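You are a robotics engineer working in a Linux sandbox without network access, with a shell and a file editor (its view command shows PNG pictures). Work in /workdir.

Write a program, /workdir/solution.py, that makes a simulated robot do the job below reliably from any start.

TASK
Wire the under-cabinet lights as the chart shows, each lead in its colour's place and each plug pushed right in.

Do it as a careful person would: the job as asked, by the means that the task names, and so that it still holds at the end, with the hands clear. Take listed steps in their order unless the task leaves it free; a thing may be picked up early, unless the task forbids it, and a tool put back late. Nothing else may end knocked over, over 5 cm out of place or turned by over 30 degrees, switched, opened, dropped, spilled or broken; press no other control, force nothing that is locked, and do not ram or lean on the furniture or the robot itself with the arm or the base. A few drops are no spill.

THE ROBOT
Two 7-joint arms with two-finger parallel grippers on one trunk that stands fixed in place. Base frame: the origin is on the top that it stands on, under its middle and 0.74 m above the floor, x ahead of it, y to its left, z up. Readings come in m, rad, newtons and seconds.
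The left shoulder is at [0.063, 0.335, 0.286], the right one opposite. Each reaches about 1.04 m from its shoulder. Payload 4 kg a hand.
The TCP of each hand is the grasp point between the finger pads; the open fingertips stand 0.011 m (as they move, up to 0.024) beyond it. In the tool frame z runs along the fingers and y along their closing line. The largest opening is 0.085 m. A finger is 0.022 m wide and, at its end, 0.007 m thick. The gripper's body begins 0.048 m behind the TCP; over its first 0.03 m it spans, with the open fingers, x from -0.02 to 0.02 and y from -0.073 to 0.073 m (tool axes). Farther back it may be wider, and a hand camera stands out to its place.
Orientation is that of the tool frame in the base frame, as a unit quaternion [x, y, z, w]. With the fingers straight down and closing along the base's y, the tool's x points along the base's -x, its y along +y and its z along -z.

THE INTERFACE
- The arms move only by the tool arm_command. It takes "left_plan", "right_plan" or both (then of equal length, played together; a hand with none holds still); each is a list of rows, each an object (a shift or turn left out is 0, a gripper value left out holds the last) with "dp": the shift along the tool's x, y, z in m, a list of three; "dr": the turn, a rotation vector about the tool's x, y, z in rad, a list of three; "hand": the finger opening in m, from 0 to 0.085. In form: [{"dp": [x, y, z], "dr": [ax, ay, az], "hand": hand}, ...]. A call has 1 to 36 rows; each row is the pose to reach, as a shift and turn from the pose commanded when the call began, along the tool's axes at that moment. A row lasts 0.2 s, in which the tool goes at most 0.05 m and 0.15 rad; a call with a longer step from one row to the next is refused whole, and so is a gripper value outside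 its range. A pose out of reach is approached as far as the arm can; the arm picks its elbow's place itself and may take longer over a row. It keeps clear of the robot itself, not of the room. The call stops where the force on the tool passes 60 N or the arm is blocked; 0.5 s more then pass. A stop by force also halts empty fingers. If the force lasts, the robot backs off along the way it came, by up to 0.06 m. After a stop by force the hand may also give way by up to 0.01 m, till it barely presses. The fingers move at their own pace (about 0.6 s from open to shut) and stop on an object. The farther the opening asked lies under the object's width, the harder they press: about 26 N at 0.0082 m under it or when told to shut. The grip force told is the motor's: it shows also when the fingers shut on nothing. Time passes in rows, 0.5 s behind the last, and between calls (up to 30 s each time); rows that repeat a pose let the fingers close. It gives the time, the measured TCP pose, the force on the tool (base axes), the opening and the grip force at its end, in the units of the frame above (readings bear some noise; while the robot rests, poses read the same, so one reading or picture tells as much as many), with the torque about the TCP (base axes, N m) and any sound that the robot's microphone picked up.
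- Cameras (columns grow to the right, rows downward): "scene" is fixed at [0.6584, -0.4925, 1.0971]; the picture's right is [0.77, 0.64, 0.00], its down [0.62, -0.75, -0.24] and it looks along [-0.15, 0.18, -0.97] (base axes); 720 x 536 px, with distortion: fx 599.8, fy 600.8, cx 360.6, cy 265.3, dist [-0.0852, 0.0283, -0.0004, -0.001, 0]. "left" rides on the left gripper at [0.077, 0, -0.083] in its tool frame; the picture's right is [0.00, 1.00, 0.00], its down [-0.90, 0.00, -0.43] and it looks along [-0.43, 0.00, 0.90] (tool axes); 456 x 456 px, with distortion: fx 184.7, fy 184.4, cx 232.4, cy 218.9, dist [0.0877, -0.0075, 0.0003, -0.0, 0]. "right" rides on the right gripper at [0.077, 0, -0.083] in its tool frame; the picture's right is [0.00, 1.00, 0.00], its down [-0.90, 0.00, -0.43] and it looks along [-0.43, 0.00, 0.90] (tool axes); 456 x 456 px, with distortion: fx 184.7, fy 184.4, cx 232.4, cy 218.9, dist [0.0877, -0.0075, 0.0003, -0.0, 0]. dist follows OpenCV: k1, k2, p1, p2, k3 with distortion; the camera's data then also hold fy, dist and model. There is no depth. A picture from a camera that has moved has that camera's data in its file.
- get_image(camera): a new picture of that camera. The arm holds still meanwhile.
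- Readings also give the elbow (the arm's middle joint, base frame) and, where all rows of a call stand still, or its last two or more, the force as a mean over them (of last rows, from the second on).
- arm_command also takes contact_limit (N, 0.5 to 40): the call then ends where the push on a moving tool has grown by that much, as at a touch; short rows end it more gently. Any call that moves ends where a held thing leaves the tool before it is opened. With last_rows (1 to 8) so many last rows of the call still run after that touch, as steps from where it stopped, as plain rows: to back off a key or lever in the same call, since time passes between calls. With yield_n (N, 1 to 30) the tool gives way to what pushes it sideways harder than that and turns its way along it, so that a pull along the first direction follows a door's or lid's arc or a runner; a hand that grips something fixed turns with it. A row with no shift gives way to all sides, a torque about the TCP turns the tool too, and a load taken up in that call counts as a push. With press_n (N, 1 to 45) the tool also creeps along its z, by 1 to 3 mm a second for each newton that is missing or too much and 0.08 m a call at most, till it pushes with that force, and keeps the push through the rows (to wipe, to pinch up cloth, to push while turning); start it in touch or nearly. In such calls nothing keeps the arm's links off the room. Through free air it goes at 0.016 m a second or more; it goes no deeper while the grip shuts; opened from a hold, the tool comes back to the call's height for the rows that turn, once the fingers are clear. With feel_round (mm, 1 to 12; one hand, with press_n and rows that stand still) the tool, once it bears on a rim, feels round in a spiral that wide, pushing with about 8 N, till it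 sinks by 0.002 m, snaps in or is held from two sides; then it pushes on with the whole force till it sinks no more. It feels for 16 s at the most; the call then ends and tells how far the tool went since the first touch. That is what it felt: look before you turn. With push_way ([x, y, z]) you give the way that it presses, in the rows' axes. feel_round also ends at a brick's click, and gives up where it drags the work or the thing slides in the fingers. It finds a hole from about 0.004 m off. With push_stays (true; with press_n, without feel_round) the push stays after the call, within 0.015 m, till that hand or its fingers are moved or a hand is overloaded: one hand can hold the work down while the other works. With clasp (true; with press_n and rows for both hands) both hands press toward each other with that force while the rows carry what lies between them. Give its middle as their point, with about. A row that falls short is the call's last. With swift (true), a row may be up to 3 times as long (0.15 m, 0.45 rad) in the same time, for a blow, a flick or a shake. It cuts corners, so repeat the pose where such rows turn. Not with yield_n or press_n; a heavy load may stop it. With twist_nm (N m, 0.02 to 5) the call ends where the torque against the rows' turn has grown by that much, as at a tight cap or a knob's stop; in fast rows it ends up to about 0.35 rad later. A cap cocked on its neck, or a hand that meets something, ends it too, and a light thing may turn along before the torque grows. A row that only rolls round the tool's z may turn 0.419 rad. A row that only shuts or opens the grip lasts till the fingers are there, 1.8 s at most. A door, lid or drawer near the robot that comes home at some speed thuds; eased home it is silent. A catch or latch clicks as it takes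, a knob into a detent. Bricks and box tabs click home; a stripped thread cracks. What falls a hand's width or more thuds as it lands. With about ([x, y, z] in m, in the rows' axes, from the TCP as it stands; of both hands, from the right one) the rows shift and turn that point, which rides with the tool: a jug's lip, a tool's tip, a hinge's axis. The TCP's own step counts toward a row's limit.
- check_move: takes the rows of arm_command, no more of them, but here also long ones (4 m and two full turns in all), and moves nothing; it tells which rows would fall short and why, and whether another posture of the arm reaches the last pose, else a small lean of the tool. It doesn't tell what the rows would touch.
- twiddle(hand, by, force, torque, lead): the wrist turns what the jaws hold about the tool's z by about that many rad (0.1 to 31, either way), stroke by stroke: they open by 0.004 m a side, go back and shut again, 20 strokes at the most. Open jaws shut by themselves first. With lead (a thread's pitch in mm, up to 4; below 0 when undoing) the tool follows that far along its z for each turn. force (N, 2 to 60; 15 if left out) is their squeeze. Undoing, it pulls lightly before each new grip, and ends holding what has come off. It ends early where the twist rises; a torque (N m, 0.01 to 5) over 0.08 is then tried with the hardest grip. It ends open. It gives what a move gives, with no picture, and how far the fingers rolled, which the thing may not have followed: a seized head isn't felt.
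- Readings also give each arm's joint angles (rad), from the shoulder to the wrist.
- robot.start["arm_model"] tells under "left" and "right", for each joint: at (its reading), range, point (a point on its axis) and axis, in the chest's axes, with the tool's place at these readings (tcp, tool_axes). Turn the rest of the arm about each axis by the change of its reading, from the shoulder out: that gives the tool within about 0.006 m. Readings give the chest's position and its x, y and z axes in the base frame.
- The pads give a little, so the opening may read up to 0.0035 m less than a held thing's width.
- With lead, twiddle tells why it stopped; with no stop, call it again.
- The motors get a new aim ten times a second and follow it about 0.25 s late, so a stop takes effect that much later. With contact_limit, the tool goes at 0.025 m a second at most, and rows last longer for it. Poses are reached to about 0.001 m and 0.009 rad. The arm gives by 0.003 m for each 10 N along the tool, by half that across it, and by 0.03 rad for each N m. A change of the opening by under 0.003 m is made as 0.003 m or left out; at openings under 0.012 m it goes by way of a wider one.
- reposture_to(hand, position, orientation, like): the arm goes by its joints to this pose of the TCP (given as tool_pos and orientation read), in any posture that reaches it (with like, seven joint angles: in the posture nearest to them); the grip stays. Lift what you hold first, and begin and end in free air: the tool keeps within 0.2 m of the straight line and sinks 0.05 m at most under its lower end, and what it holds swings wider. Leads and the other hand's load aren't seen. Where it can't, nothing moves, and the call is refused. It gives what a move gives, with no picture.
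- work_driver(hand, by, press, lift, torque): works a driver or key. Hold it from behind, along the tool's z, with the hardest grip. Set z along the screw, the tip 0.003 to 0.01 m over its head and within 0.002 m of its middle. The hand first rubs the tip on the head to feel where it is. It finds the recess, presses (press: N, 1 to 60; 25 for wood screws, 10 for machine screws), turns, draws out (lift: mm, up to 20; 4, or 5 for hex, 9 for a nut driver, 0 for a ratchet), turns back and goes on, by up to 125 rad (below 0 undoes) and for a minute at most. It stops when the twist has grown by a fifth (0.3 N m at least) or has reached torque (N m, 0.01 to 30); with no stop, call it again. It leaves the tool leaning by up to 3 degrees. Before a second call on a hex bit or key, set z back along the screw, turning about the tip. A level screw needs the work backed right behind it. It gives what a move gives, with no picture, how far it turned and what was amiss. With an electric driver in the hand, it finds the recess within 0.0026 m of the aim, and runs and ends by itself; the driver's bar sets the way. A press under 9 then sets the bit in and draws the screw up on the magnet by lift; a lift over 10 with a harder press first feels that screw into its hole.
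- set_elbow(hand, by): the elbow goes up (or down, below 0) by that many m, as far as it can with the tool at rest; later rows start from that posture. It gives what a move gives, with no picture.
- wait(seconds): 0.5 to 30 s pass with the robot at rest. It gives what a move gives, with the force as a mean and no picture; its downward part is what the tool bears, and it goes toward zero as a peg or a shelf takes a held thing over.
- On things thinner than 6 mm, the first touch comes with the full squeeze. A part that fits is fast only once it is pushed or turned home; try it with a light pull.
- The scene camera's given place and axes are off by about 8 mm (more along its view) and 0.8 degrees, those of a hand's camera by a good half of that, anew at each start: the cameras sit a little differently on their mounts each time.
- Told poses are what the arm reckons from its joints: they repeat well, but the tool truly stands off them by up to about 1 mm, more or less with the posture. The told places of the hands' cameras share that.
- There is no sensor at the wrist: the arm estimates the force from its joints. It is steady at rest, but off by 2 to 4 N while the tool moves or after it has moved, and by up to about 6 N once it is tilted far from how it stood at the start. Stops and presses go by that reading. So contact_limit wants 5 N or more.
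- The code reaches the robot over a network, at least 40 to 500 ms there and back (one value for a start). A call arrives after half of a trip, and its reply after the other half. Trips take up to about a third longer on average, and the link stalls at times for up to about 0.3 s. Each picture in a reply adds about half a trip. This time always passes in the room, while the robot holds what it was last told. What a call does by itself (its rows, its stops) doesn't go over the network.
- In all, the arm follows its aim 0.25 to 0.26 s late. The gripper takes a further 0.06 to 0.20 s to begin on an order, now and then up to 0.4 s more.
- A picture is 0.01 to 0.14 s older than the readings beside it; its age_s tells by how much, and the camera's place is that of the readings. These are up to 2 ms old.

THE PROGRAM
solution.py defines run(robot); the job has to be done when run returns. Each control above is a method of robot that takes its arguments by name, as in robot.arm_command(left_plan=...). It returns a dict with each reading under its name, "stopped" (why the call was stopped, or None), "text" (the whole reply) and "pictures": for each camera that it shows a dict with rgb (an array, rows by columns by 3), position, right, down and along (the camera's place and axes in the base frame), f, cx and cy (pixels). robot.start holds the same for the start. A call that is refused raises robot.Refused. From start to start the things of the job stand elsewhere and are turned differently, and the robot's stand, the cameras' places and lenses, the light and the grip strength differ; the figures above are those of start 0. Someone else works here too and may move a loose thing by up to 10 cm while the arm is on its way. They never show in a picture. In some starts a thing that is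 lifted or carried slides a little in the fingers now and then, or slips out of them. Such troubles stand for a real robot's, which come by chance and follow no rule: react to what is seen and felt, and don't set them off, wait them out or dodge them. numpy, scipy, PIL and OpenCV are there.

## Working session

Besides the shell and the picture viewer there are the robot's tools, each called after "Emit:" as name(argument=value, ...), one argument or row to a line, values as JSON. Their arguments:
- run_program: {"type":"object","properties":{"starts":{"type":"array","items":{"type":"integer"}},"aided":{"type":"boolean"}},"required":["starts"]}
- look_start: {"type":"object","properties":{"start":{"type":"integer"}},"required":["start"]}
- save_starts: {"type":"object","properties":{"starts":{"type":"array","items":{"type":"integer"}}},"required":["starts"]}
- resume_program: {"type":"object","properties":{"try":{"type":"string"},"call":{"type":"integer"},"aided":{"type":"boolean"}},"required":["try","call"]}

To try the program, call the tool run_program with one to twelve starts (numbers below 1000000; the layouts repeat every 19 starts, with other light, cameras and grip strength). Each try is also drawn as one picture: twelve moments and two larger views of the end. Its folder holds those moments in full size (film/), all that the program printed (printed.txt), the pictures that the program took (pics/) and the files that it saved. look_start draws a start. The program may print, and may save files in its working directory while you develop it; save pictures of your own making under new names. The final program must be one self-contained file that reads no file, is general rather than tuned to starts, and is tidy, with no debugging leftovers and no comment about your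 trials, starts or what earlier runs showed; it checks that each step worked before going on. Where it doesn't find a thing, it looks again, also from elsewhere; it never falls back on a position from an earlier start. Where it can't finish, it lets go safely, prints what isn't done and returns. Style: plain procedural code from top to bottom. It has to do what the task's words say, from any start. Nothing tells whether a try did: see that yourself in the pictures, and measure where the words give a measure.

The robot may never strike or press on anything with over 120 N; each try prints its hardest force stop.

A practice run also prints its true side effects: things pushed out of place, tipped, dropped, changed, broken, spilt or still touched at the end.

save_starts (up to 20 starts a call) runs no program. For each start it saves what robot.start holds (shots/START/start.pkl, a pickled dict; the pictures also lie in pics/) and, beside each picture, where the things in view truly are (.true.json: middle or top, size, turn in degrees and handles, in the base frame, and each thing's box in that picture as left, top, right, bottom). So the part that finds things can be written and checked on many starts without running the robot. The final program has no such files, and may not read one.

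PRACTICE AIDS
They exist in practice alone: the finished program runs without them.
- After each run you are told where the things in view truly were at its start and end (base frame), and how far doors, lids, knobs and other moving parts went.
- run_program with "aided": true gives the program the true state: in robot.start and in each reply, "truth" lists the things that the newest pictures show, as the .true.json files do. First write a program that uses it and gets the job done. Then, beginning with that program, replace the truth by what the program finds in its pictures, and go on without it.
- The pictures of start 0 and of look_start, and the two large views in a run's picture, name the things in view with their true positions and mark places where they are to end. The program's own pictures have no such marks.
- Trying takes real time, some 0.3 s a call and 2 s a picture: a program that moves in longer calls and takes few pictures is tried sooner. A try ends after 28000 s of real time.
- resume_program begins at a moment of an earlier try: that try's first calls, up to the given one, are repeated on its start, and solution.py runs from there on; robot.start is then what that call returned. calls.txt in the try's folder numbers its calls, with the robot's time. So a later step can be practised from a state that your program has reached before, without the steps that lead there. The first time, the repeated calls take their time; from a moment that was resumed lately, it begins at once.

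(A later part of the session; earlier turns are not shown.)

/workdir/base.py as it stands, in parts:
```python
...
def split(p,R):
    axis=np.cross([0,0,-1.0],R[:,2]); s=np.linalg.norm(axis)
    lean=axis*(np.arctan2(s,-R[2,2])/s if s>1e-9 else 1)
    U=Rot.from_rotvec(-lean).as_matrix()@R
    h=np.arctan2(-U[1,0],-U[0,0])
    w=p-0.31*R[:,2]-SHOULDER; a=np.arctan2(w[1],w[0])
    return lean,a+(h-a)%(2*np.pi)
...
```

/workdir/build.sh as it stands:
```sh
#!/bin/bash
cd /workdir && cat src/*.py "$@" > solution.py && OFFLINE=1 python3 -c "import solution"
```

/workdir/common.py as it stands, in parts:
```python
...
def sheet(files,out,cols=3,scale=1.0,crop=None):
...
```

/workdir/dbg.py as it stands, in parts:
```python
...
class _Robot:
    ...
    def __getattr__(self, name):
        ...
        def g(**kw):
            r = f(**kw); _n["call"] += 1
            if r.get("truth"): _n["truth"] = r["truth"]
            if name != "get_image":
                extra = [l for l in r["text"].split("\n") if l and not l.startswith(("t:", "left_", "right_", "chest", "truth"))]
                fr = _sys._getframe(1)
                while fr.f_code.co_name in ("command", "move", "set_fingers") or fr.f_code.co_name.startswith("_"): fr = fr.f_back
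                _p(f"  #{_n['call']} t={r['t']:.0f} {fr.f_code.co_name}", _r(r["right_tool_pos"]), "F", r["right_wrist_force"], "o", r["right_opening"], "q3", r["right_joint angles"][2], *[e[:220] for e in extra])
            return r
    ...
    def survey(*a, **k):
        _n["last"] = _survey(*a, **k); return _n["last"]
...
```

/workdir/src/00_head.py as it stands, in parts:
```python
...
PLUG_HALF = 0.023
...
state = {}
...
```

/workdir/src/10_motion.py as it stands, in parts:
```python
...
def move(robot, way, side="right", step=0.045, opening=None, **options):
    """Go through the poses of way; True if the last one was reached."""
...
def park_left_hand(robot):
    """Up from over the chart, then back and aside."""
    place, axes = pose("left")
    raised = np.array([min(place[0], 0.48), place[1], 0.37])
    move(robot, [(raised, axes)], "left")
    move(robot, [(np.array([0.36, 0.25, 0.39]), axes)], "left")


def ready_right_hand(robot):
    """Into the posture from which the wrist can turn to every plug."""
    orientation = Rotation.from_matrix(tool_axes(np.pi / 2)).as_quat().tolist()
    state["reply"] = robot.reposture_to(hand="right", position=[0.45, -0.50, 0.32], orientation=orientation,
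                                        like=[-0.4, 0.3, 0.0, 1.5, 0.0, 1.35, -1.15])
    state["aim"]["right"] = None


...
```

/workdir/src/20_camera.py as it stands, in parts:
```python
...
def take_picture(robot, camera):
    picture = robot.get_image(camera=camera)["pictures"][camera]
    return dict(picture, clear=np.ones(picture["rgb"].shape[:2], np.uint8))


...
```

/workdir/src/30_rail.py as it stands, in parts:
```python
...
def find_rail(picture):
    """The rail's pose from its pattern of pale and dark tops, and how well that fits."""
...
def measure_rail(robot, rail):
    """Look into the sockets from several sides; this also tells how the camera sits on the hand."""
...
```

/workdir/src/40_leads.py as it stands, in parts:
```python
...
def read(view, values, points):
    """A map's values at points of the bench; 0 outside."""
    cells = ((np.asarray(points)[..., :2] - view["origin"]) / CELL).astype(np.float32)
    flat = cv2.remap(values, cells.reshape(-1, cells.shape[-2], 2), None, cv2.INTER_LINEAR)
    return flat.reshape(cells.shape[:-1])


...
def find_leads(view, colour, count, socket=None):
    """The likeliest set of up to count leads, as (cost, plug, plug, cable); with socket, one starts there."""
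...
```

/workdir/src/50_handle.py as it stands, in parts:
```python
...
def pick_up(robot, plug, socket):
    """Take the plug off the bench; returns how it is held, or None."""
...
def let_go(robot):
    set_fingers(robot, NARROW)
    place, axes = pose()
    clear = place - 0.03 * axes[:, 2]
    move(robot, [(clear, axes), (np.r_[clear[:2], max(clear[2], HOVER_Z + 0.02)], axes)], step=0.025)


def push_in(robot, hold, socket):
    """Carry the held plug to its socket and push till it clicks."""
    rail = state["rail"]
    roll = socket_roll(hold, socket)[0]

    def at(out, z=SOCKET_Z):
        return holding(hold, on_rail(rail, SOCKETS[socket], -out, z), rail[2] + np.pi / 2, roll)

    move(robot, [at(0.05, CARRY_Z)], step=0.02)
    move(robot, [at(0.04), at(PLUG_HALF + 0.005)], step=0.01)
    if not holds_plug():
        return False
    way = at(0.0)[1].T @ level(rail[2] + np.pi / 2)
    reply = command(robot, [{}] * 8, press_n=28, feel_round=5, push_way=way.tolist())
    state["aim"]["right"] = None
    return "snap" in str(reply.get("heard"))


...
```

View /workdir/v/a.png

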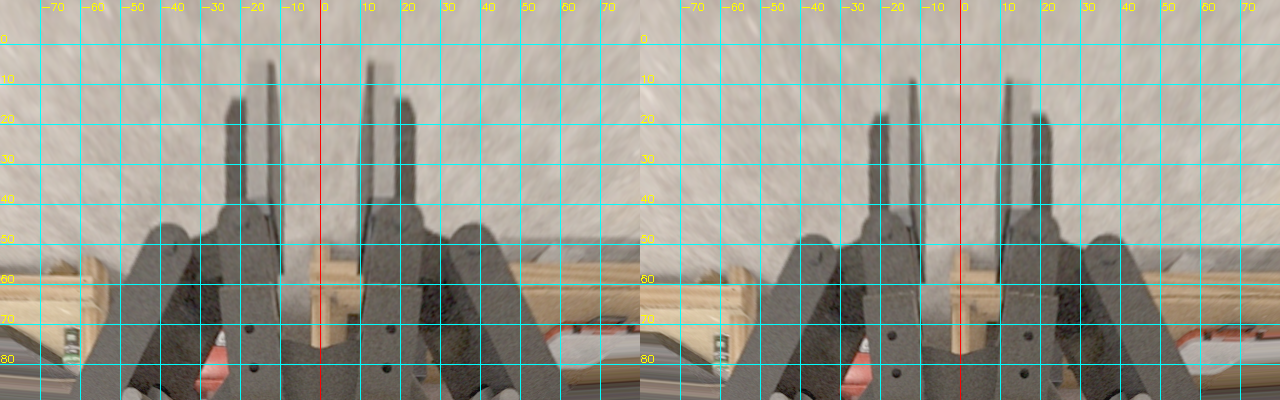

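```bash
cd /workdir; cat > exp1.py <<'E'

VARIANT = ("inner", 0.17)
def run(robot):
    global CARRY_Z
    state.update(reply=robot.start, aim={}, seated=set())
    park_left_hand(robot); ready_right_hand(robot)
    rail, score = find_rail(take_picture(robot, "scene"))
    state["rail"], state["camera error"], good = measure_rail(robot, rail)
    leads = find_leads(survey(robot, "splitter 2"), "white", 3)
    L = [l for l in leads if np.cos(l[1]["heading"]) > 0][0]
    R = min([l for l in leads if np.cos(l[1]["heading"]) < 0], key=lambda l: l[1]["centre"][1])
    CARRY_Z = VARIANT[1]
    for lead, socks in ((R, ("light 2", "splitter 2")), (L, ("splitter 1", "light 1"))):
        outer, inner = sorted(lead[1:3], key=lambda p: p["centre"][1])
        plug, socket = {"inner": (inner, socks[0]), "outer": (outer, socks[1]), "cross": (outer, socks[0])}[VARIANT[0]]
        hold = pick_up(robot, plug, socket)
        if hold:
            if push_in(robot, hold, socket): state["seated"].add(socket)
            let_go(robot)
    survey(robot, "splitter 2")
E
python3 - <<'E'
s=open('/workdir/src/50_handle.py').read()
s=s.replace("move(robot, [at(0.04), at(PLUG_HALF + 0.005)], step=0.01)","move(robot, [at(0.045, 0.058), at(0.04), at(PLUG_HALF + 0.005)], step=0.012)")
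open('/workdir/src/50_handle.py','w').write(s)
E
./build.sh exp1.py dbg.py
```

```text
(no output)
```

Emit:
run_program(
  starts=[1,3,8,17,5,10],
  aided=true,
)

```text
start 1: the program ran to its end; ended at 108 s after 57 calls; force stops 0; side effects: none; picture: runs/010_start1/film.png
truly, at the start (base frame, m): black lead middle [0.234, -0.284, 0.003]; black plug middle [0.323, -0.306, 0.007], turned 102.0 degrees; black plug middle [0.324, -0.266, 0.007], turned -97.0 degrees; blue lead middle [0.438, -0.283, 0.003]; blue plug middle [0.527, -0.304, 0.007], turned 99.0 degrees; blue plug middle [0.527, -0.264, 0.007], turned -103.0 degrees; white lead middle [0.674, -0.358, 0.002]; white plug middle [0.557, -0.395, 0.007], turned 98.0 degrees; white plug middle [0.546, -0.356, 0.007], turned -88.0 degrees; white lead middle [0.319, -0.396, 0.002]; white plug middle [0.444, -0.407, 0.007], turned 97.0 degrees; white plug middle [0.441, -0.367, 0.007], turned -90.0 degrees; white lead middle [0.789, -0.336, 0.003]; white plug middle [0.669, -0.349, 0.007], turned -96.0 degrees; white plug middle [0.662, -0.31, 0.007], turned -100.0 degrees; wiring chart middle [0.57, -0.005, 0.133], turned 1.0 degrees
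truly, at the end (base frame, m): black lead middle [0.234, -0.284, 0.003]; black plug middle [0.323, -0.306, 0.007], turned 102.0 degrees; black plug middle [0.324, -0.266, 0.007], turned -97.0 degrees; blue lead middle [0.438, -0.283, 0.003]; blue plug middle [0.527, -0.304, 0.007], turned 99.0 degrees; blue plug middle [0.527, -0.264, 0.007], turned -102.0 degrees; white lead middle [0.707, -0.363, 0.02]; white plug middle [0.543, -0.424, 0.007], turned 103.0 degrees; white plug middle [0.765, -0.249, 0.032], turned -42.0 degrees; white lead middle [0.488, -0.414, -0.054]; white plug middle [0.492, -0.452, -0.246], turned -8.0 degrees; white plug middle [0.492, -0.249, 0.032], turned 44.0 degrees; white lead middle [0.782, -0.336, 0.003]; white plug middle [0.654, -0.346, 0.008], turned -26.0 degrees; white plug middle [0.662, -0.31, 0.007], turned -101.0 degrees; leaflet middle [0.54, 0.221, 0.133], turned 180.0 degrees
STEPS ++

start 3: the program ran to its end; ended at 118 s after 57 calls; force stops 0; side effects: none; picture: runs/010_start3/film.png
truly, at the start (base frame, m): black lead middle [0.246, -0.367, 0.003]; black plug middle [0.332, -0.337, 0.007], turned 136.0 degrees; black plug middle [0.311, -0.303, 0.007], turned -64.0 degrees; blue lead middle [0.455, -0.33, 0.003]; blue plug middle [0.546, -0.32, 0.007], turned 118.0 degrees; blue plug middle [0.533, -0.282, 0.007], turned -83.0 degrees; white lead middle [0.814, -0.281, 0.002]; white plug middle [0.695, -0.32, 0.007], turned 102.0 degrees; white plug middle [0.689, -0.28, 0.007], turned -86.0 degrees; white lead middle [0.436, -0.407, 0.002]; white plug middle [0.562, -0.409, 0.007], turned 101.0 degrees; white plug middle [0.557, -0.37, 0.007], turned -86.0 degrees; white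 lead middle [0.776, -0.414, 0.002]; white plug middle [0.65, -0.419, 0.007], turned 86.0 degrees; white plug middle [0.655, -0.379, 0.007], turned -101.0 degrees; wiring chart middle [0.644, 0.001, 0.133], turned 2.0 degrees
truly, at the end (base frame, m): black lead middle [0.246, -0.367, 0.003]; black plug middle [0.332, -0.337, 0.007], turned 136.0 degrees; black plug middle [0.311, -0.303, 0.007], turned -64.0 degrees; blue lead middle [0.455, -0.33, 0.003]; blue plug middle [0.546, -0.32, 0.007], turned 121.0 degrees; blue plug middle [0.533, -0.282, 0.007], turned -86.0 degrees; white lead middle [0.814, -0.281, 0.002]; white plug middle [0.695, -0.32, 0.007], turned 102.0 degrees; white plug middle [0.689, -0.28, 0.007], turned -86.0 degrees; white lead middle [0.487, -0.382, 0.007]; white plug middle [0.616, -0.436, 0.007], turned 84.0 degrees; white plug middle [0.542, -0.248, 0.031], turned 144.0 degrees; white lead middle [0.805, -0.407, 0.008]; white plug middle [0.65, -0.42, 0.007], turned 85.0 degrees; white plug middle [0.815, -0.249, 0.032], turned -4.0 degrees; leaflet middle [0.59, 0.221, 0.133], turned 180.0 degrees
STEPS ++

start 8: the program ran to its end; ended at 133 s after 58 calls; force stops 0; side effects: none; picture: runs/010_start8/film.png
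truly, at the start (base frame, m): black lead middle [0.17, -0.239, 0.003]; black plug middle [0.259, -0.257, 0.007], turned 105.0 degrees; black plug middle [0.259, -0.217, 0.007], turned -95.0 degrees; blue lead middle [0.366, -0.295, 0.003]; blue plug middle [0.452, -0.264, 0.007], turned 130.0 degrees; blue plug middle [0.431, -0.231, 0.007], turned -65.0 degrees; white lead middle [0.787, -0.234, 0.002]; white plug middle [0.663, -0.253, 0.007], turned 93.0 degrees; white plug middle [0.663, -0.212, 0.007], turned -95.0 degrees; white lead middle [0.38, -0.349, 0.003]; white plug middle [0.505, -0.365, 0.007], turned -88.0 degrees; white plug middle [0.503, -0.325, 0.007], turned -86.0 degrees; white lead middle [0.696, -0.285, 0.002]; white plug middle [0.588, -0.284, 0.007], turned 110.0 degrees; white plug middle [0.576, -0.245, 0.007], turned -78.0 degrees; wiring chart middle [0.467, 0.032, 0.133], turned -2.0 degrees
truly, at the end (base frame, m): black lead middle [0.17, -0.239, 0.003]; black plug middle [0.259, -0.257, 0.007], turned 105.0 degrees; black plug middle [0.259, -0.217, 0.007], turned -95.0 degrees; blue lead middle [0.366, -0.295, 0.003]; blue plug middle [0.452, -0.264, 0.007], turned 146.0 degrees; blue plug middle [0.431, -0.231, 0.007], turned -65.0 degrees; white lead middle [0.774, -0.332, 0.009]; white plug middle [0.676, -0.253, 0.007], turned -112.0 degrees; white plug middle [0.765, -0.199, 0.031], turned -23.0 degrees; white lead middle [0.495, -0.365, -0.054]; white plug middle [0.5, -0.402, -0.246], turned 0.0 degrees; white plug middle [0.492, -0.198, 0.031], turned 0.0 degrees; white lead middle [0.696, -0.285, 0.002]; white plug middle [0.588, -0.284, 0.007], turned 111.0 degrees; white plug middle [0.576, -0.245, 0.007], turned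 -78.0 degrees; leaflet middle [0.54, 0.271, 0.133], turned 180.0 degrees
STEPS ++

start 17: the program ran to its end; ended at 123 s after 58 calls; force stops 0; side effects: none; picture: runs/010_start17/film.png
truly, at the start (base frame, m): black lead middle [0.243, -0.269, 0.003]; black plug middle [0.334, -0.26, 0.007], turned 112.0 degrees; black plug middle [0.322, -0.222, 0.007], turned -79.0 degrees; blue lead middle [0.395, -0.249, 0.003]; blue plug middle [0.476, -0.262, 0.007], turned 92.0 degrees; blue plug middle [0.478, -0.222, 0.007], turned -99.0 degrees; white lead middle [0.823, -0.28, 0.002]; white plug middle [0.698, -0.27, 0.007], turned 79.0 degrees; white plug middle [0.707, -0.231, 0.007], turned -109.0 degrees; white lead middle [0.412, -0.292, 0.004]; white plug middle [0.519, -0.335, 0.007], turned 59.0 degrees; white plug middle [0.54, -0.302, 0.007], turned 61.0 degrees; white lead middle [0.826, -0.367, 0.002]; white plug middle [0.7, -0.358, 0.007], turned 80.0 degrees; white plug middle [0.71, -0.318, 0.007], turned -108.0 degrees; wiring chart middle [0.535, 0.03, 0.133], turned -1.0 degrees
truly, at the end (base frame, m): black lead middle [0.243, -0.269, 0.003]; black plug middle [0.334, -0.26, 0.007], turned 111.0 degrees; black plug middle [0.322, -0.222, 0.007], turned -79.0 degrees; blue lead middle [0.395, -0.249, 0.003]; blue plug middle [0.476, -0.262, 0.007], turned 93.0 degrees; blue plug middle [0.478, -0.222, 0.007], turned -103.0 degrees; white lead middle [0.823, -0.28, 0.002]; white lead middle [0.519, -0.343, 0.008]; white plug middle [0.639, -0.333, 0.007], turned 85.0 degrees; white plug middle [0.542, -0.198, 0.031], turned 174.0 degrees; white lead middle [0.839, -0.345, 0.009]; white plug middle [0.699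, -0.358, 0.007], turned 84.0 degrees; white plug middle [0.815, -0.199, 0.031], turned -5.0 degrees; leaflet middle [0.59, 0.271, 0.133], turned 180.0 degrees; wiring chart middle [0.535, 0.03, 0.133], turned -1.0 degrees
STEPS ++

start 5: the program ran to its end; ended at 130 s after 58 calls; force stops 0; side effects: none; picture: runs/010_start5/film.png
truly, at the start (base frame, m): black lead middle [0.216, -0.274, 0.003]; black plug middle [0.298, -0.313, 0.007], turned 90.0 degrees; black plug middle [0.307, -0.275, 0.007], turned -109.0 degrees; blue lead middle [0.434, -0.332, 0.003]; blue plug middle [0.525, -0.322, 0.007], turned 115.0 degrees; blue plug middle [0.51, -0.285, 0.007], turned -72.0 degrees; white lead middle [0.737, -0.343, 0.003]; white plug middle [0.616, -0.31, 0.007], turned 68.0 degrees; white plug middle [0.632, -0.274, 0.007], turned 68.0 degrees; white lead middle [0.327, -0.418, 0.002]; white plug middle [0.451, -0.397, 0.007], turned -74.0 degrees; white plug middle [0.439, -0.359, 0.007], turned -73.0 degrees; white lead middle [0.784, -0.331, 0.004]; white plug middle [0.69, -0.409, 0.007], turned 104.0 degrees; white plug middle [0.662, -0.376, 0.007], turned 35.0 degrees; wiring chart middle [0.522, -0.004, 0.133], turned -3.0 degrees
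truly, at the end (base frame, m): black lead middle [0.216, -0.274, 0.003]; black plug middle [0.298, -0.313, 0.007], turned 90.0 degrees; black plug middle [0.307, -0.275, 0.007], turned -109.0 degrees; blue lead middle [0.433, -0.332, 0.003]; blue plug middle [0.524, -0.322, 0.007], turned 125.0 degrees; blue plug middle [0.51, -0.285, 0.007], turned -72.0 degrees; white lead middle [0.738, -0.343, 0.003]; white plug middle [0.616, -0.31, 0.007], turned 68.0 degrees; white lead middle [0.461, -0.412, -0.053]; white plug middle [0.455, -0.451, -0.244], turned -10.0 degrees; white plug middle [0.492, -0.249, 0.032], turned 28.0 degrees; white lead middle [0.818, -0.358, 0.008]; white plug middle [0.689, -0.407, 0.007], turned -70.0 degrees; white plug middle [0.765, -0.249, 0.032], turned -22.0 degrees; leaflet middle [0.54, 0.221, 0.133], turned 180.0 degrees; wiring chart middle [0.522, -0.004, 0.133], turned -3.0 degrees
STEPS ++

start 10: the program ran to its end; ended at 129 s after 57 calls; force stops 0; side effects: none; picture: runs/010_start10/film.png
truly, at the start (base frame, m): black lead middle [0.245, -0.225, 0.003]; black plug middle [0.329, -0.259, 0.007], turned 93.0 degrees; black plug middle [0.336, -0.22, 0.007], turned -106.0 degrees; blue lead middle [0.461, -0.309, 0.003]; blue plug middle [0.549, -0.284, 0.007], turned 129.0 degrees; blue plug middle [0.53, -0.249, 0.007], turned -76.0 degrees; white lead middle [0.741, -0.236, 0.002]; white plug middle [0.621, -0.26, 0.007], turned 101.0 degrees; white plug middle [0.615, -0.22, 0.007], turned -83.0 degrees; white lead middle [0.258, -0.368, 0.002]; white plug middle [0.383, -0.355, 0.007], turned 108.0 degrees; white plug middle [0.372, -0.317, 0.007], turned -79.0 degrees; white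 lead middle [0.697, -0.363, 0.002]; white plug middle [0.571, -0.367, 0.007], turned 86.0 degrees; white plug middle [0.577, -0.327, 0.007], turned -102.0 degrees; wiring chart middle [0.61, 0.045, 0.133], turned -1.0 degrees
truly, at the end (base frame, m): black lead middle [0.245, -0.225, 0.003]; black plug middle [0.329, -0.259, 0.007], turned 93.0 degrees; black plug middle [0.336, -0.22, 0.007], turned -106.0 degrees; blue lead middle [0.462, -0.311, 0.003]; blue plug middle [0.549, -0.284, 0.007], turned -135.0 degrees; blue plug middle [0.53, -0.249, 0.007], turned -69.0 degrees; white lead middle [0.741, -0.236, 0.002]; white plug middle [0.621, -0.26, 0.007], turned 101.0 degrees; white plug middle [0.615, -0.22, 0.007], turned -83.0 degrees; white lead middle [0.479, -0.364, -0.054]; white plug middle [0.481, -0.402, -0.246], turned -21.0 degrees; white plug middle [0.492, -0.198, 0.031], turned 15.0 degrees; white lead middle [0.734, -0.359, 0.008]; white plug middle [0.573, -0.364, 0.007], turned 82.0 degrees; white plug middle [0.764, -0.199, 0.032], turned -29.0 degrees; leaflet middle [0.54, 0.271, 0.133], turned 180.0 degrees
STEPS ++
```

```bash
cd /workdir; cut -c1-330 runs/010_start8/log.txt | tail -34; grep -h "CLOSE" runs/010*/log.txt; python3 - <<'E'
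from common import *
sheet([sorted(glob.glob(f'runs/010_start{s}/*survey.jpg'))[-1] for s in (1,3,8,17,5,10)],'v/a.png',cols=2,scale=0.8)
E
```

```text
  #26 t=49 survey [845.7, -358.4, 162.1] F [-0.4, -1.4, 0.8] o 0.0241 q3 -0.36 right joints allow a turn about the tool's z of: [5.061, -1.745]
LEADS 1 white 3 None 5(0.91,0.90) 7(0.91,0.87) 8(0.93,0.91) 14.0s
  #28 t=68 look_closely [634.1, -210.6, 89.7] F [-0.4, -1.4, -0.1] o 0.0241 q3 -0.024 right joints allow a turn about the tool's z of: [3.316, -3.84]
CLOSE 2 0.87 [660.6, -211.4] 179 [-0.6, -0.4] err [3.0, -0.1, 0.0] flip/pitch/roll [0.0, 5.0, 0.0]
  #30 t=71 pick_up [664.7, -211.8, 46.4] F [-0.4, -1.8, -0.9] o 0.0241 q3 -0.019 right joints allow a turn about the tool's z of: [3.316, -3.665]
  #31 t=73 pick_up [665.5, -211.7, 29.2] F [-2.2, -1.8, 7.4] o 0.0241 q3 -0.021 right joints allow a turn about the tool's z of: [3.316, -3.665]
  #32 t=74 pick_up [664.8, -211.3, 26.9] F [0.4, -1.4, 2.3] o 0.0139 q3 -0.023 right joints allow a turn about the tool's z of: [3.316, -3.665]
  #33 t=77 pick_up [664.5, -211.9, 189.3] F [-2.0, -1.5, -1.3] o 0.0139 q3 -0.021 right joints allow a turn about the tool's z of: [3.142, -3.491]
PICK light 2 True
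  #34 t=80 push_in [762.9, -239.9, 189.3] F [-2.0, -1.5, -0.3] o 0.0139 q3 0.229 right joints allow a turn about the tool's z of: [1.571, -4.887]
  #35 t=84 push_in [763.0, -218.4, 49.7] F [-0.8, -1.9, -1.0] o 0.0139 q3 0.216 right joints allow a turn about the tool's z of: [1.571, -5.061]
  #36 t=89 push_in [762.8, -195.3, 50.9] F [-0.4, -4.1, 0.8] o 0.0139 q3 0.293 right joints allow a turn about the tool's z of: [1.396, -5.061] the right tool went since the first touch: [0.0001, 0.0118, 0.0001] heard: snap stopped in row 8 (right hand): it sank and bears again, or is held from two sides; the commanded pose is n
PUSH light 2 True [764.2, -185.8, 31.0]
  #37 t=90 let_go [762.8, -195.3, 50.8] F [-1.2, -4.2, 0.0] o 0.0235 q3 0.293 right joints allow a turn about the tool's z of: [1.396, -5.061]
  #38 t=92 let_go [760.1, -193.9, 110.1] F [-1.6, 0.5, -0.2] o 0.0235 q3 0.298 right joints allow a turn about the tool's z of: [1.396, -5.061]
  #39 t=96 look_closely [457.4, -327.5, 89.3] F [-1.0, -2.0, 0.2] o 0.0235 q3 -0.138 right joints allow a turn about the tool's z of: [4.189, -4.189]
CLOSE 3 0.89 [500.4, -324.6] 5 [0.0, 0.4] err [2.6, -0.8, 0.0] flip/pitch/roll [180.0, 5.0, 0.0]
  #41 t=99 pick_up [496.6, -323.4, 45.4] F [-1.8, 0.2, 0.4] o 0.0235 q3 -0.112 right joints allow a turn about the tool's z of: [4.189, -4.014]
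  #42 t=100 pick_up [496.0, -323.8, 25.9] F [-1.1, -0.8, 1.6] o 0.0235 q3 -0.099 right joints allow a turn about the tool's z of: [4.189, -4.014]
  #43 t=102 pick_up [495.9, -323.9, 25.6] F [-1.0, -0.7, 1.6] o 0.0136 q3 -0.099 right joints allow a turn about the tool's z of: [4.189, -4.014]
  #44 t=104 pick_up [496.1, -324.4, 189.1] F [-1.5, -1.0, -1.4] o 0.0136 q3 -0.162 right joints allow a turn about the tool's z of: [4.189, -4.014]
PICK splitter 1 True
  #45 t=108 push_in [491.2, -239.1, 188.9] F [-0.1, -1.2, 0.4] o 0.0139 q3 -0.593 right joints allow a turn about the tool's z of: [5.411, -2.793]
  #46 t=111 push_in [491.4, -217.0, 49.9] F [-1.2, -0.8, -0.3] o 0.0136 q3 -0.452 right joints allow a turn about the tool's z of: [5.411, -2.618]
  #47 t=117 push_in [491.3, -195.9, 49.0] F [0.2, -4.0, 0.6] o 0.0136 q3 -0.328 right joints allow a turn about the tool's z of: [5.236, -2.793] the right tool went since the first touch: [0.0004, 0.0156, -0.0005] heard: snap stopped in row 8 (right hand): it sank and bears again, or is held from two sides; the commanded pose is
PUSH splitter 1 True [491.2, -185.3, 31.0]
  #48 t=118 let_go [491.3, -195.8, 49.0] F [-0.5, -2.5, 0.9] o 0.0235 q3 -0.328 right joints allow a turn about the tool's z of: [5.236, -2.793]
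  #49 t=120 let_go [491.3, -193.4, 110.6] F [-0.6, -0.6, -0.5] o 0.0235 q3 -0.38 right joints allow a turn about the tool's z of: [5.236, -2.793]
  #50 t=122 survey [321.4, -357.4, 177.1] F [-0.4, 0.1, -0.2] o 0.0235 q3 -0.473 right joints allow a turn about the tool's z of: [4.712, -1.571]
  #52 t=125 survey [531.1, -358.2, 178.1] F [-2.1, -0.6, -1.3] o 0.0235 q3 -0.408 right joints allow a turn about the tool's z of: [5.585, -2.443]
  #53 t=127 raise_elbow [531.4, -357.5, 177.5] F [-1.4, -1.7, 0.4] o 0.0235 q3 -0.182 right hand out of reach, approached as far as the arm can: row 1
  #55 t=129 survey [742.6, -357.6, 177.4] F [-1.9, 0.2, -0.1] o 0.0235 q3 -0.159 right joints allow a turn about the tool's z of: [4.887, -1.571]
  #57 t=132 survey [845.4, -357.8, 161.2] F [-2.6, -1.9, 1.5] o 0.0235 q3 -0.162 right joints allow a turn about the tool's z of: [5.061, -1.745]
STEPS ++
CLOSE 2 0.89 [545.5, -355.4] -172 [-3.7, -0.3] err [4.3, -0.3, 0.0] flip/pitch/roll [0.0, 5.0, 0.0]
CLOSE 3 0.86 [437.8, -366.9] 4 [1.5, 0.4] err [1.7, -0.5, 0.0] flip/pitch/roll [180.0, 5.0, 0.0]
CLOSE 2 0.91 [579.1, -324.7] 173 [-3.6, 0.3] err [1.5, -2.7, 0.0] flip/pitch/roll [0.0, 5.0, 0.0]
CLOSE 3 0.86 [374.4, -314.8] 15 [-2.0, -0.4] err [-0.4, -1.8, 0.0] flip/pitch/roll [180.0, 5.0, 0.0]
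CLOSE 2 0.90 [709.2, -317.4] 167 [-1.0, 0.3] err [1.8, -1.0, 0.0] flip/pitch/roll [0.0, 5.0, 0.0]
CLOSE 3 0.90 [539.7, -300.3] -32 [0.3, 0.4] err [-0.0, -2.1, 0.0] flip/pitch/roll [180.0, 5.0, 0.0]
CLOSE 2 0.89 [656.6, -379.8] 173 [-3.9, 0.8] err [2.4, -0.0, 0.0] flip/pitch/roll [0.0, 5.0, 0.0]
CLOSE 3 0.88 [555.2, -370.8] 8 [-0.0, 0.1] err [1.8, 0.7, 0.0] flip/pitch/roll [180.0, 5.0, 0.0]
CLOSE 2 0.93 [660.4, -375.5] -156 [-0.8, -0.5] err [2.4, 0.0, 0.0] flip/pitch/roll [0.0, 5.0, 0.0]
CLOSE 3 0.88 [436.1, -358.1] 20 [0.8, -0.4] err [2.2, -0.5, 0.0] flip/pitch/roll [180.0, 5.0, 0.0]
CLOSE 2 0.87 [660.6, -211.4] 179 [-0.6, -0.4] err [3.0, -0.1, 0.0] flip/pitch/roll [0.0, 5.0, 0.0]
CLOSE 3 0.89 [500.4, -324.6] 5 [0.0, 0.4] err [2.6, -0.8, 0.0] flip/pitch/roll [180.0, 5.0, 0.0]
```

View /workdir/v/a.png

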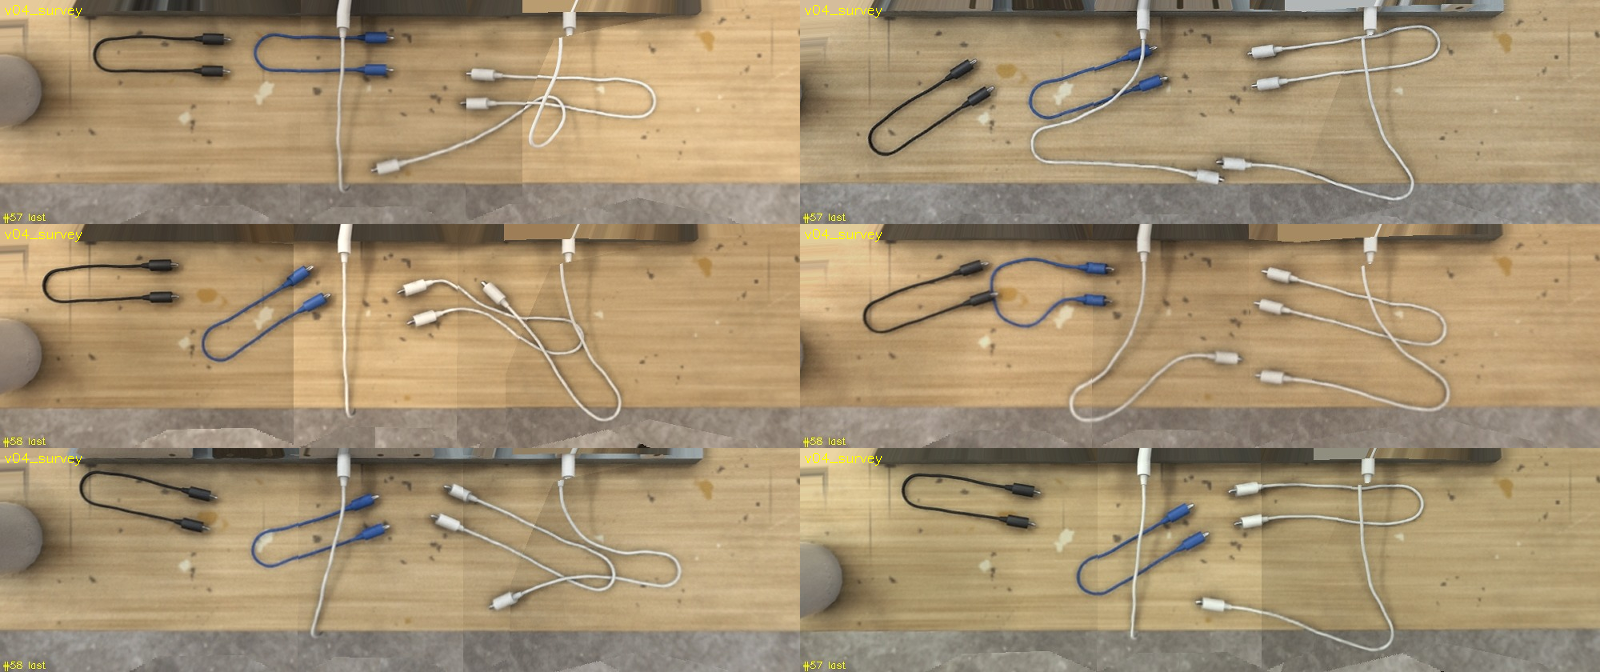

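```bash
cd /workdir; sed -i 's/VARIANT = .*/VARIANT = ("outer", 0.06)/' exp1.py; python3 - <<'E'
s=open('/workdir/dbg.py').read()
s=s.replace('"chest", "truth"))]','"chest", "truth", "right joints", "left joints"))]').replace('"o", r["right_opening"],','"o", r["right_opening"], r["right_grip_force"],').replace("e[:220]","e[:130]")
open('/workdir/dbg.py','w').write(s)
E
./build.sh exp1.py dbg.py
```

```text
(no output)
```

Emit:
run_program(
  starts=[1,3,8,17,5,10],
)

```text
start 1: the program ran to its end; ended at 99 s after 57 calls; force stops 0; side effects: none; picture: runs/011_start1/film.png
truly, at the start (base frame, m): black lead middle [0.234, -0.284, 0.003]; black plug middle [0.323, -0.306, 0.007], turned 102.0 degrees; black plug middle [0.324, -0.266, 0.007], turned -97.0 degrees; blue lead middle [0.438, -0.283, 0.003]; blue plug middle [0.527, -0.304, 0.007], turned 99.0 degrees; blue plug middle [0.527, -0.264, 0.007], turned -103.0 degrees; white lead middle [0.674, -0.358, 0.002]; white plug middle [0.557, -0.395, 0.007], turned 98.0 degrees; white plug middle [0.546, -0.356, 0.007], turned -88.0 degrees; white lead middle [0.319, -0.396, 0.002]; white plug middle [0.444, -0.407, 0.007], turned 97.0 degrees; white plug middle [0.441, -0.367, 0.007], turned -90.0 degrees; white lead middle [0.789, -0.336, 0.003]; white plug middle [0.669, -0.349, 0.007], turned -96.0 degrees; white plug middle [0.662, -0.31, 0.007], turned -100.0 degrees; wiring chart middle [0.57, -0.005, 0.133], turned 1.0 degrees
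truly, at the end (base frame, m): black lead middle [0.234, -0.284, 0.003]; black plug middle [0.323, -0.306, 0.007], turned 102.0 degrees; black plug middle [0.324, -0.266, 0.007], turned -97.0 degrees; blue lead middle [0.438, -0.283, 0.003]; blue plug middle [0.527, -0.304, 0.007], turned 100.0 degrees; blue plug middle [0.527, -0.264, 0.007], turned -107.0 degrees; white lead middle [0.615, -0.332, 0.008]; white plug middle [0.533, -0.249, 0.032], turned -92.0 degrees; white plug middle [0.515, -0.356, 0.007], turned -62.0 degrees; white lead middle [0.599, -0.393, 0.009]; white plug middle [0.665, -0.249, 0.032], turned 75.0 degrees; white plug middle [0.468, -0.32, 0.007], turned -149.0 degrees; white lead middle [0.785, -0.339, 0.003]; white plug middle [0.661, -0.351, 0.007], turned 34.0 degrees; white plug middle [0.662, -0.31, 0.007], turned 122.0 degrees; leaflet middle [0.54, 0.221, 0.133], turned 180.0 degrees
STEPS ++

start 3: the program ran to its end; ended at 113 s after 57 calls; force stops 0; side effects: none; picture: runs/011_start3/film.png
truly, at the start (base frame, m): black lead middle [0.246, -0.367, 0.003]; black plug middle [0.332, -0.337, 0.007], turned 136.0 degrees; black plug middle [0.311, -0.303, 0.007], turned -64.0 degrees; blue lead middle [0.455, -0.33, 0.003]; blue plug middle [0.546, -0.32, 0.007], turned 118.0 degrees; blue plug middle [0.533, -0.282, 0.007], turned -83.0 degrees; white lead middle [0.814, -0.281, 0.002]; white plug middle [0.695, -0.32, 0.007], turned 102.0 degrees; white plug middle [0.689, -0.28, 0.007], turned -86.0 degrees; white lead middle [0.436, -0.407, 0.002]; white plug middle [0.562, -0.409, 0.007], turned 101.0 degrees; white plug middle [0.557, -0.37, 0.007], turned -86.0 degrees; white lead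 middle [0.776, -0.414, 0.002]; white plug middle [0.65, -0.419, 0.007], turned 86.0 degrees; white plug middle [0.655, -0.379, 0.007], turned -101.0 degrees; wiring chart middle [0.644, 0.001, 0.133], turned 2.0 degrees
truly, at the end (base frame, m): black lead middle [0.246, -0.367, 0.003]; black plug middle [0.332, -0.337, 0.007], turned 136.0 degrees; black plug middle [0.311, -0.303, 0.007], turned -64.0 degrees; blue lead middle [0.455, -0.33, 0.003]; blue plug middle [0.546, -0.32, 0.007], turned 130.0 degrees; blue plug middle [0.532, -0.282, 0.007], turned 113.0 degrees; white lead middle [0.813, -0.276, 0.002]; white plug middle [0.691, -0.295, 0.007], turned 95.0 degrees; white plug middle [0.688, -0.28, 0.007], turned -86.0 degrees; white lead middle [0.677, -0.394, 0.008]; white plug middle [0.715, -0.249, 0.031], turned 27.0 degrees; white plug middle [0.577, -0.31, 0.007], turned -162.0 degrees; white lead middle [0.664, -0.337, 0.013]; white plug middle [0.583, -0.249, 0.031], turned -31.0 degrees; white plug middle [0.575, -0.282, 0.007], turned -99.0 degrees; leaflet middle [0.59, 0.221, 0.133], turned 180.0 degrees
STEPS ++

start 8: the program ran to its end; ended at 134 s after 57 calls; force stops 0; side effects: none; picture: runs/011_start8/film.png
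truly, at the start (base frame, m): black lead middle [0.17, -0.239, 0.003]; black plug middle [0.259, -0.257, 0.007], turned 105.0 degrees; black plug middle [0.259, -0.217, 0.007], turned -95.0 degrees; blue lead middle [0.366, -0.295, 0.003]; blue plug middle [0.452, -0.264, 0.007], turned 130.0 degrees; blue plug middle [0.431, -0.231, 0.007], turned -65.0 degrees; white lead middle [0.787, -0.234, 0.002]; white plug middle [0.663, -0.253, 0.007], turned 93.0 degrees; white plug middle [0.663, -0.212, 0.007], turned -95.0 degrees; white lead middle [0.38, -0.349, 0.003]; white plug middle [0.505, -0.365, 0.007], turned -88.0 degrees; white plug middle [0.503, -0.325, 0.007], turned -86.0 degrees; white lead middle [0.696, -0.285, 0.002]; white plug middle [0.588, -0.284, 0.007], turned 110.0 degrees; white plug middle [0.576, -0.245, 0.007], turned -78.0 degrees; wiring chart middle [0.467, 0.032, 0.133], turned -2.0 degrees
truly, at the end (base frame, m): black lead middle [0.17, -0.239, 0.003]; black plug middle [0.259, -0.257, 0.007], turned 105.0 degrees; black plug middle [0.259, -0.217, 0.007], turned -95.0 degrees; blue lead middle [0.366, -0.295, 0.003]; blue plug middle [0.452, -0.264, 0.007], turned -140.0 degrees; blue plug middle [0.431, -0.231, 0.007], turned -65.0 degrees; white lead middle [0.635, -0.31, 0.009]; white plug middle [0.533, -0.199, 0.031], turned -129.0 degrees; white plug middle [0.664, -0.204, 0.007], turned -143.0 degrees; white lead middle [0.631, -0.35, 0.007]; white plug middle [0.664, -0.203, 0.03], turned -23.0 degrees; white plug middle [0.532, -0.269, 0.007], turned -162.0 degrees; white lead middle [0.628, -0.289, 0.002]; white plug middle [0.532, -0.24, 0.007], turned 120.0 degrees; white plug middle [0.535, -0.222, 0.007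], turned -77.0 degrees; leaflet middle [0.54, 0.271, 0.133], turned 180.0 degrees
STEPS +x

start 17: the program ran to its end; ended at 120 s after 58 calls; force stops 0; side effects: none; picture: runs/011_start17/film.png
truly, at the start (base frame, m): black lead middle [0.243, -0.269, 0.003]; black plug middle [0.334, -0.26, 0.007], turned 112.0 degrees; black plug middle [0.322, -0.222, 0.007], turned -79.0 degrees; blue lead middle [0.395, -0.249, 0.003]; blue plug middle [0.476, -0.262, 0.007], turned 92.0 degrees; blue plug middle [0.478, -0.222, 0.007], turned -99.0 degrees; white lead middle [0.823, -0.28, 0.002]; white plug middle [0.698, -0.27, 0.007], turned 79.0 degrees; white plug middle [0.707, -0.231, 0.007], turned -109.0 degrees; white lead middle [0.412, -0.292, 0.004]; white plug middle [0.519, -0.335, 0.007], turned 59.0 degrees; white plug middle [0.54, -0.302, 0.007], turned 61.0 degrees; white lead middle [0.826, -0.367, 0.002]; white plug middle [0.7, -0.358, 0.007], turned 80.0 degrees; white plug middle [0.71, -0.318, 0.007], turned -108.0 degrees; wiring chart middle [0.535, 0.03, 0.133], turned -1.0 degrees
truly, at the end (base frame, m): black lead middle [0.243, -0.269, 0.003]; black plug middle [0.334, -0.26, 0.007], turned 111.0 degrees; black plug middle [0.322, -0.222, 0.007], turned -79.0 degrees; blue lead middle [0.395, -0.249, 0.003]; blue plug middle [0.476, -0.262, 0.007], turned 93.0 degrees; blue plug middle [0.478, -0.222, 0.007], turned -103.0 degrees; white lead middle [0.823, -0.28, 0.002]; white plug middle [0.698, -0.268, 0.007], turned -106.0 degrees; white plug middle [0.707, -0.231, 0.007], turned -126.0 degrees; white lead middle [0.664, -0.339, 0.01]; white plug middle [0.715, -0.198, 0.031], turned 174.0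 degrees; white plug middle [0.563, -0.255, 0.007], turned 173.0 degrees; white lead middle [0.61, -0.355, 0.007]; white plug middle [0.583, -0.199, 0.032], turned -34.0 degrees; white plug middle [0.684, -0.289, 0.007], turned -170.0 degrees; leaflet middle [0.59, 0.271, 0.133], turned 180.0 degrees
STEPS ++

start 5: the program ran to its end; ended at 121 s after 57 calls; force stops 0; side effects: none; picture: runs/011_start5/film.png
truly, at the start (base frame, m): black lead middle [0.216, -0.274, 0.003]; black plug middle [0.298, -0.313, 0.007], turned 90.0 degrees; black plug middle [0.307, -0.275, 0.007], turned -109.0 degrees; blue lead middle [0.434, -0.332, 0.003]; blue plug middle [0.525, -0.322, 0.007], turned 115.0 degrees; blue plug middle [0.51, -0.285, 0.007], turned -72.0 degrees; white lead middle [0.737, -0.343, 0.003]; white plug middle [0.616, -0.31, 0.007], turned 68.0 degrees; white plug middle [0.632, -0.274, 0.007], turned 68.0 degrees; white lead middle [0.327, -0.418, 0.002]; white plug middle [0.451, -0.397, 0.007], turned -74.0 degrees; white plug middle [0.439, -0.359, 0.007], turned -73.0 degrees; white lead middle [0.784, -0.331, 0.004]; white plug middle [0.69, -0.409, 0.007], turned 104.0 degrees; white plug middle [0.662, -0.376, 0.007], turned 35.0 degrees; wiring chart middle [0.522, -0.004, 0.133], turned -3.0 degrees
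truly, at the end (base frame, m): black lead middle [0.216, -0.274, 0.003]; black plug middle [0.298, -0.313, 0.007], turned 90.0 degrees; black plug middle [0.307, -0.275, 0.007], turned -109.0 degrees; blue lead middle [0.434, -0.332, 0.003]; blue plug middle [0.525, -0.322, 0.007], turned 114.0 degrees; blue plug middle [0.51, -0.285, 0.007], turned -72.0 degrees; white lead middle [0.731, -0.353, 0.005]; white plug middle [0.616, -0.31, 0.007], turned 69.0 degrees; white plug middle [0.63, -0.275, 0.007], turned 54.0 degrees; white lead middle [0.596, -0.404, 0.009]; white plug middle [0.664, -0.249, 0.032], turned 29.0 degrees; white plug middle [0.455, -0.364, 0.007], turned 4.0 degrees; white lead middle [0.642, -0.348, 0.011]; white plug middle [0.533, -0.249, 0.032], turned -20.0 degrees; white plug middle [0.61, -0.375, 0.007], turned -40.0 degrees; leaflet middle [0.54, 0.221, 0.133], turned 180.0 degrees
STEPS ++

start 10: the program ran to its end; ended at 112 s after 57 calls; force stops 0; side effects: none; picture: runs/011_start10/film.png
truly, at the start (base frame, m): black lead middle [0.245, -0.225, 0.003]; black plug middle [0.329, -0.259, 0.007], turned 93.0 degrees; black plug middle [0.336, -0.22, 0.007], turned -106.0 degrees; blue lead middle [0.461, -0.309, 0.003]; blue plug middle [0.549, -0.284, 0.007], turned 129.0 degrees; blue plug middle [0.53, -0.249, 0.007], turned -76.0 degrees; white lead middle [0.741, -0.236, 0.002]; white plug middle [0.621, -0.26, 0.007], turned 101.0 degrees; white plug middle [0.615, -0.22, 0.007], turned -83.0 degrees; white lead middle [0.258, -0.368, 0.002]; white plug middle [0.383, -0.355, 0.007], turned 108.0 degrees; white plug middle [0.372, -0.317, 0.007], turned -79.0 degrees; white lead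 middle [0.697, -0.363, 0.002]; white plug middle [0.571, -0.367, 0.007], turned 86.0 degrees; white plug middle [0.577, -0.327, 0.007], turned -102.0 degrees; wiring chart middle [0.61, 0.045, 0.133], turned -1.0 degrees
truly, at the end (base frame, m): black lead middle [0.245, -0.225, 0.003]; black plug middle [0.329, -0.259, 0.007], turned 93.0 degrees; black plug middle [0.336, -0.22, 0.007], turned -106.0 degrees; blue lead middle [0.461, -0.309, 0.003]; blue plug middle [0.548, -0.283, 0.007], turned 119.0 degrees; blue plug middle [0.53, -0.249, 0.007], turned -67.0 degrees; white lead middle [0.741, -0.236, 0.002]; white plug middle [0.621, -0.26, 0.007], turned 101.0 degrees; white plug middle [0.615, -0.22, 0.007], turned -83.0 degrees; white lead middle [0.538, -0.335, 0.01]; white plug middle [0.665, -0.199, 0.032], turned 65.0 degrees; white plug middle [0.368, -0.285, 0.007], turned -152.0 degrees; white lead middle [0.574, -0.347, 0.008]; white plug middle [0.533, -0.199, 0.032], turned -44.0 degrees; white plug middle [0.555, -0.303, 0.007], turned -104.0 degrees; leaflet middle [0.54, 0.271, 0.133], turned 180.0 degrees
STEPS ++
```

```bash
cd /workdir; cat >> common.py <<'E'
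def lasts(n,out='v/a.png',scale=0.8,cols=2):
    ds=sorted(glob.glob(f'runs/{n:03d}_*'),key=lambda d:int(d.split('start')[1])); ims=[]
    for d in ds:
        im=cv2.resize(cv2.imread(sorted(glob.glob(d+'/*survey.jpg'))[-1]),None,fx=scale,fy=scale,interpolation=cv2.INTER_AREA)
        cv2.putText(im,d.split('_')[1],(4,16),0,0.55,(0,255,255),2); ims.append(im)
    while len(ims)%cols: ims.append(ims[0]*0)
    cv2.imwrite(out,np.vstack([np.hstack(ims[k:k+cols]) for k in range(0,len(ims),cols)]))
E
python3 -c "
from common import *
lasts(11)"
```

```text
(no output)
```

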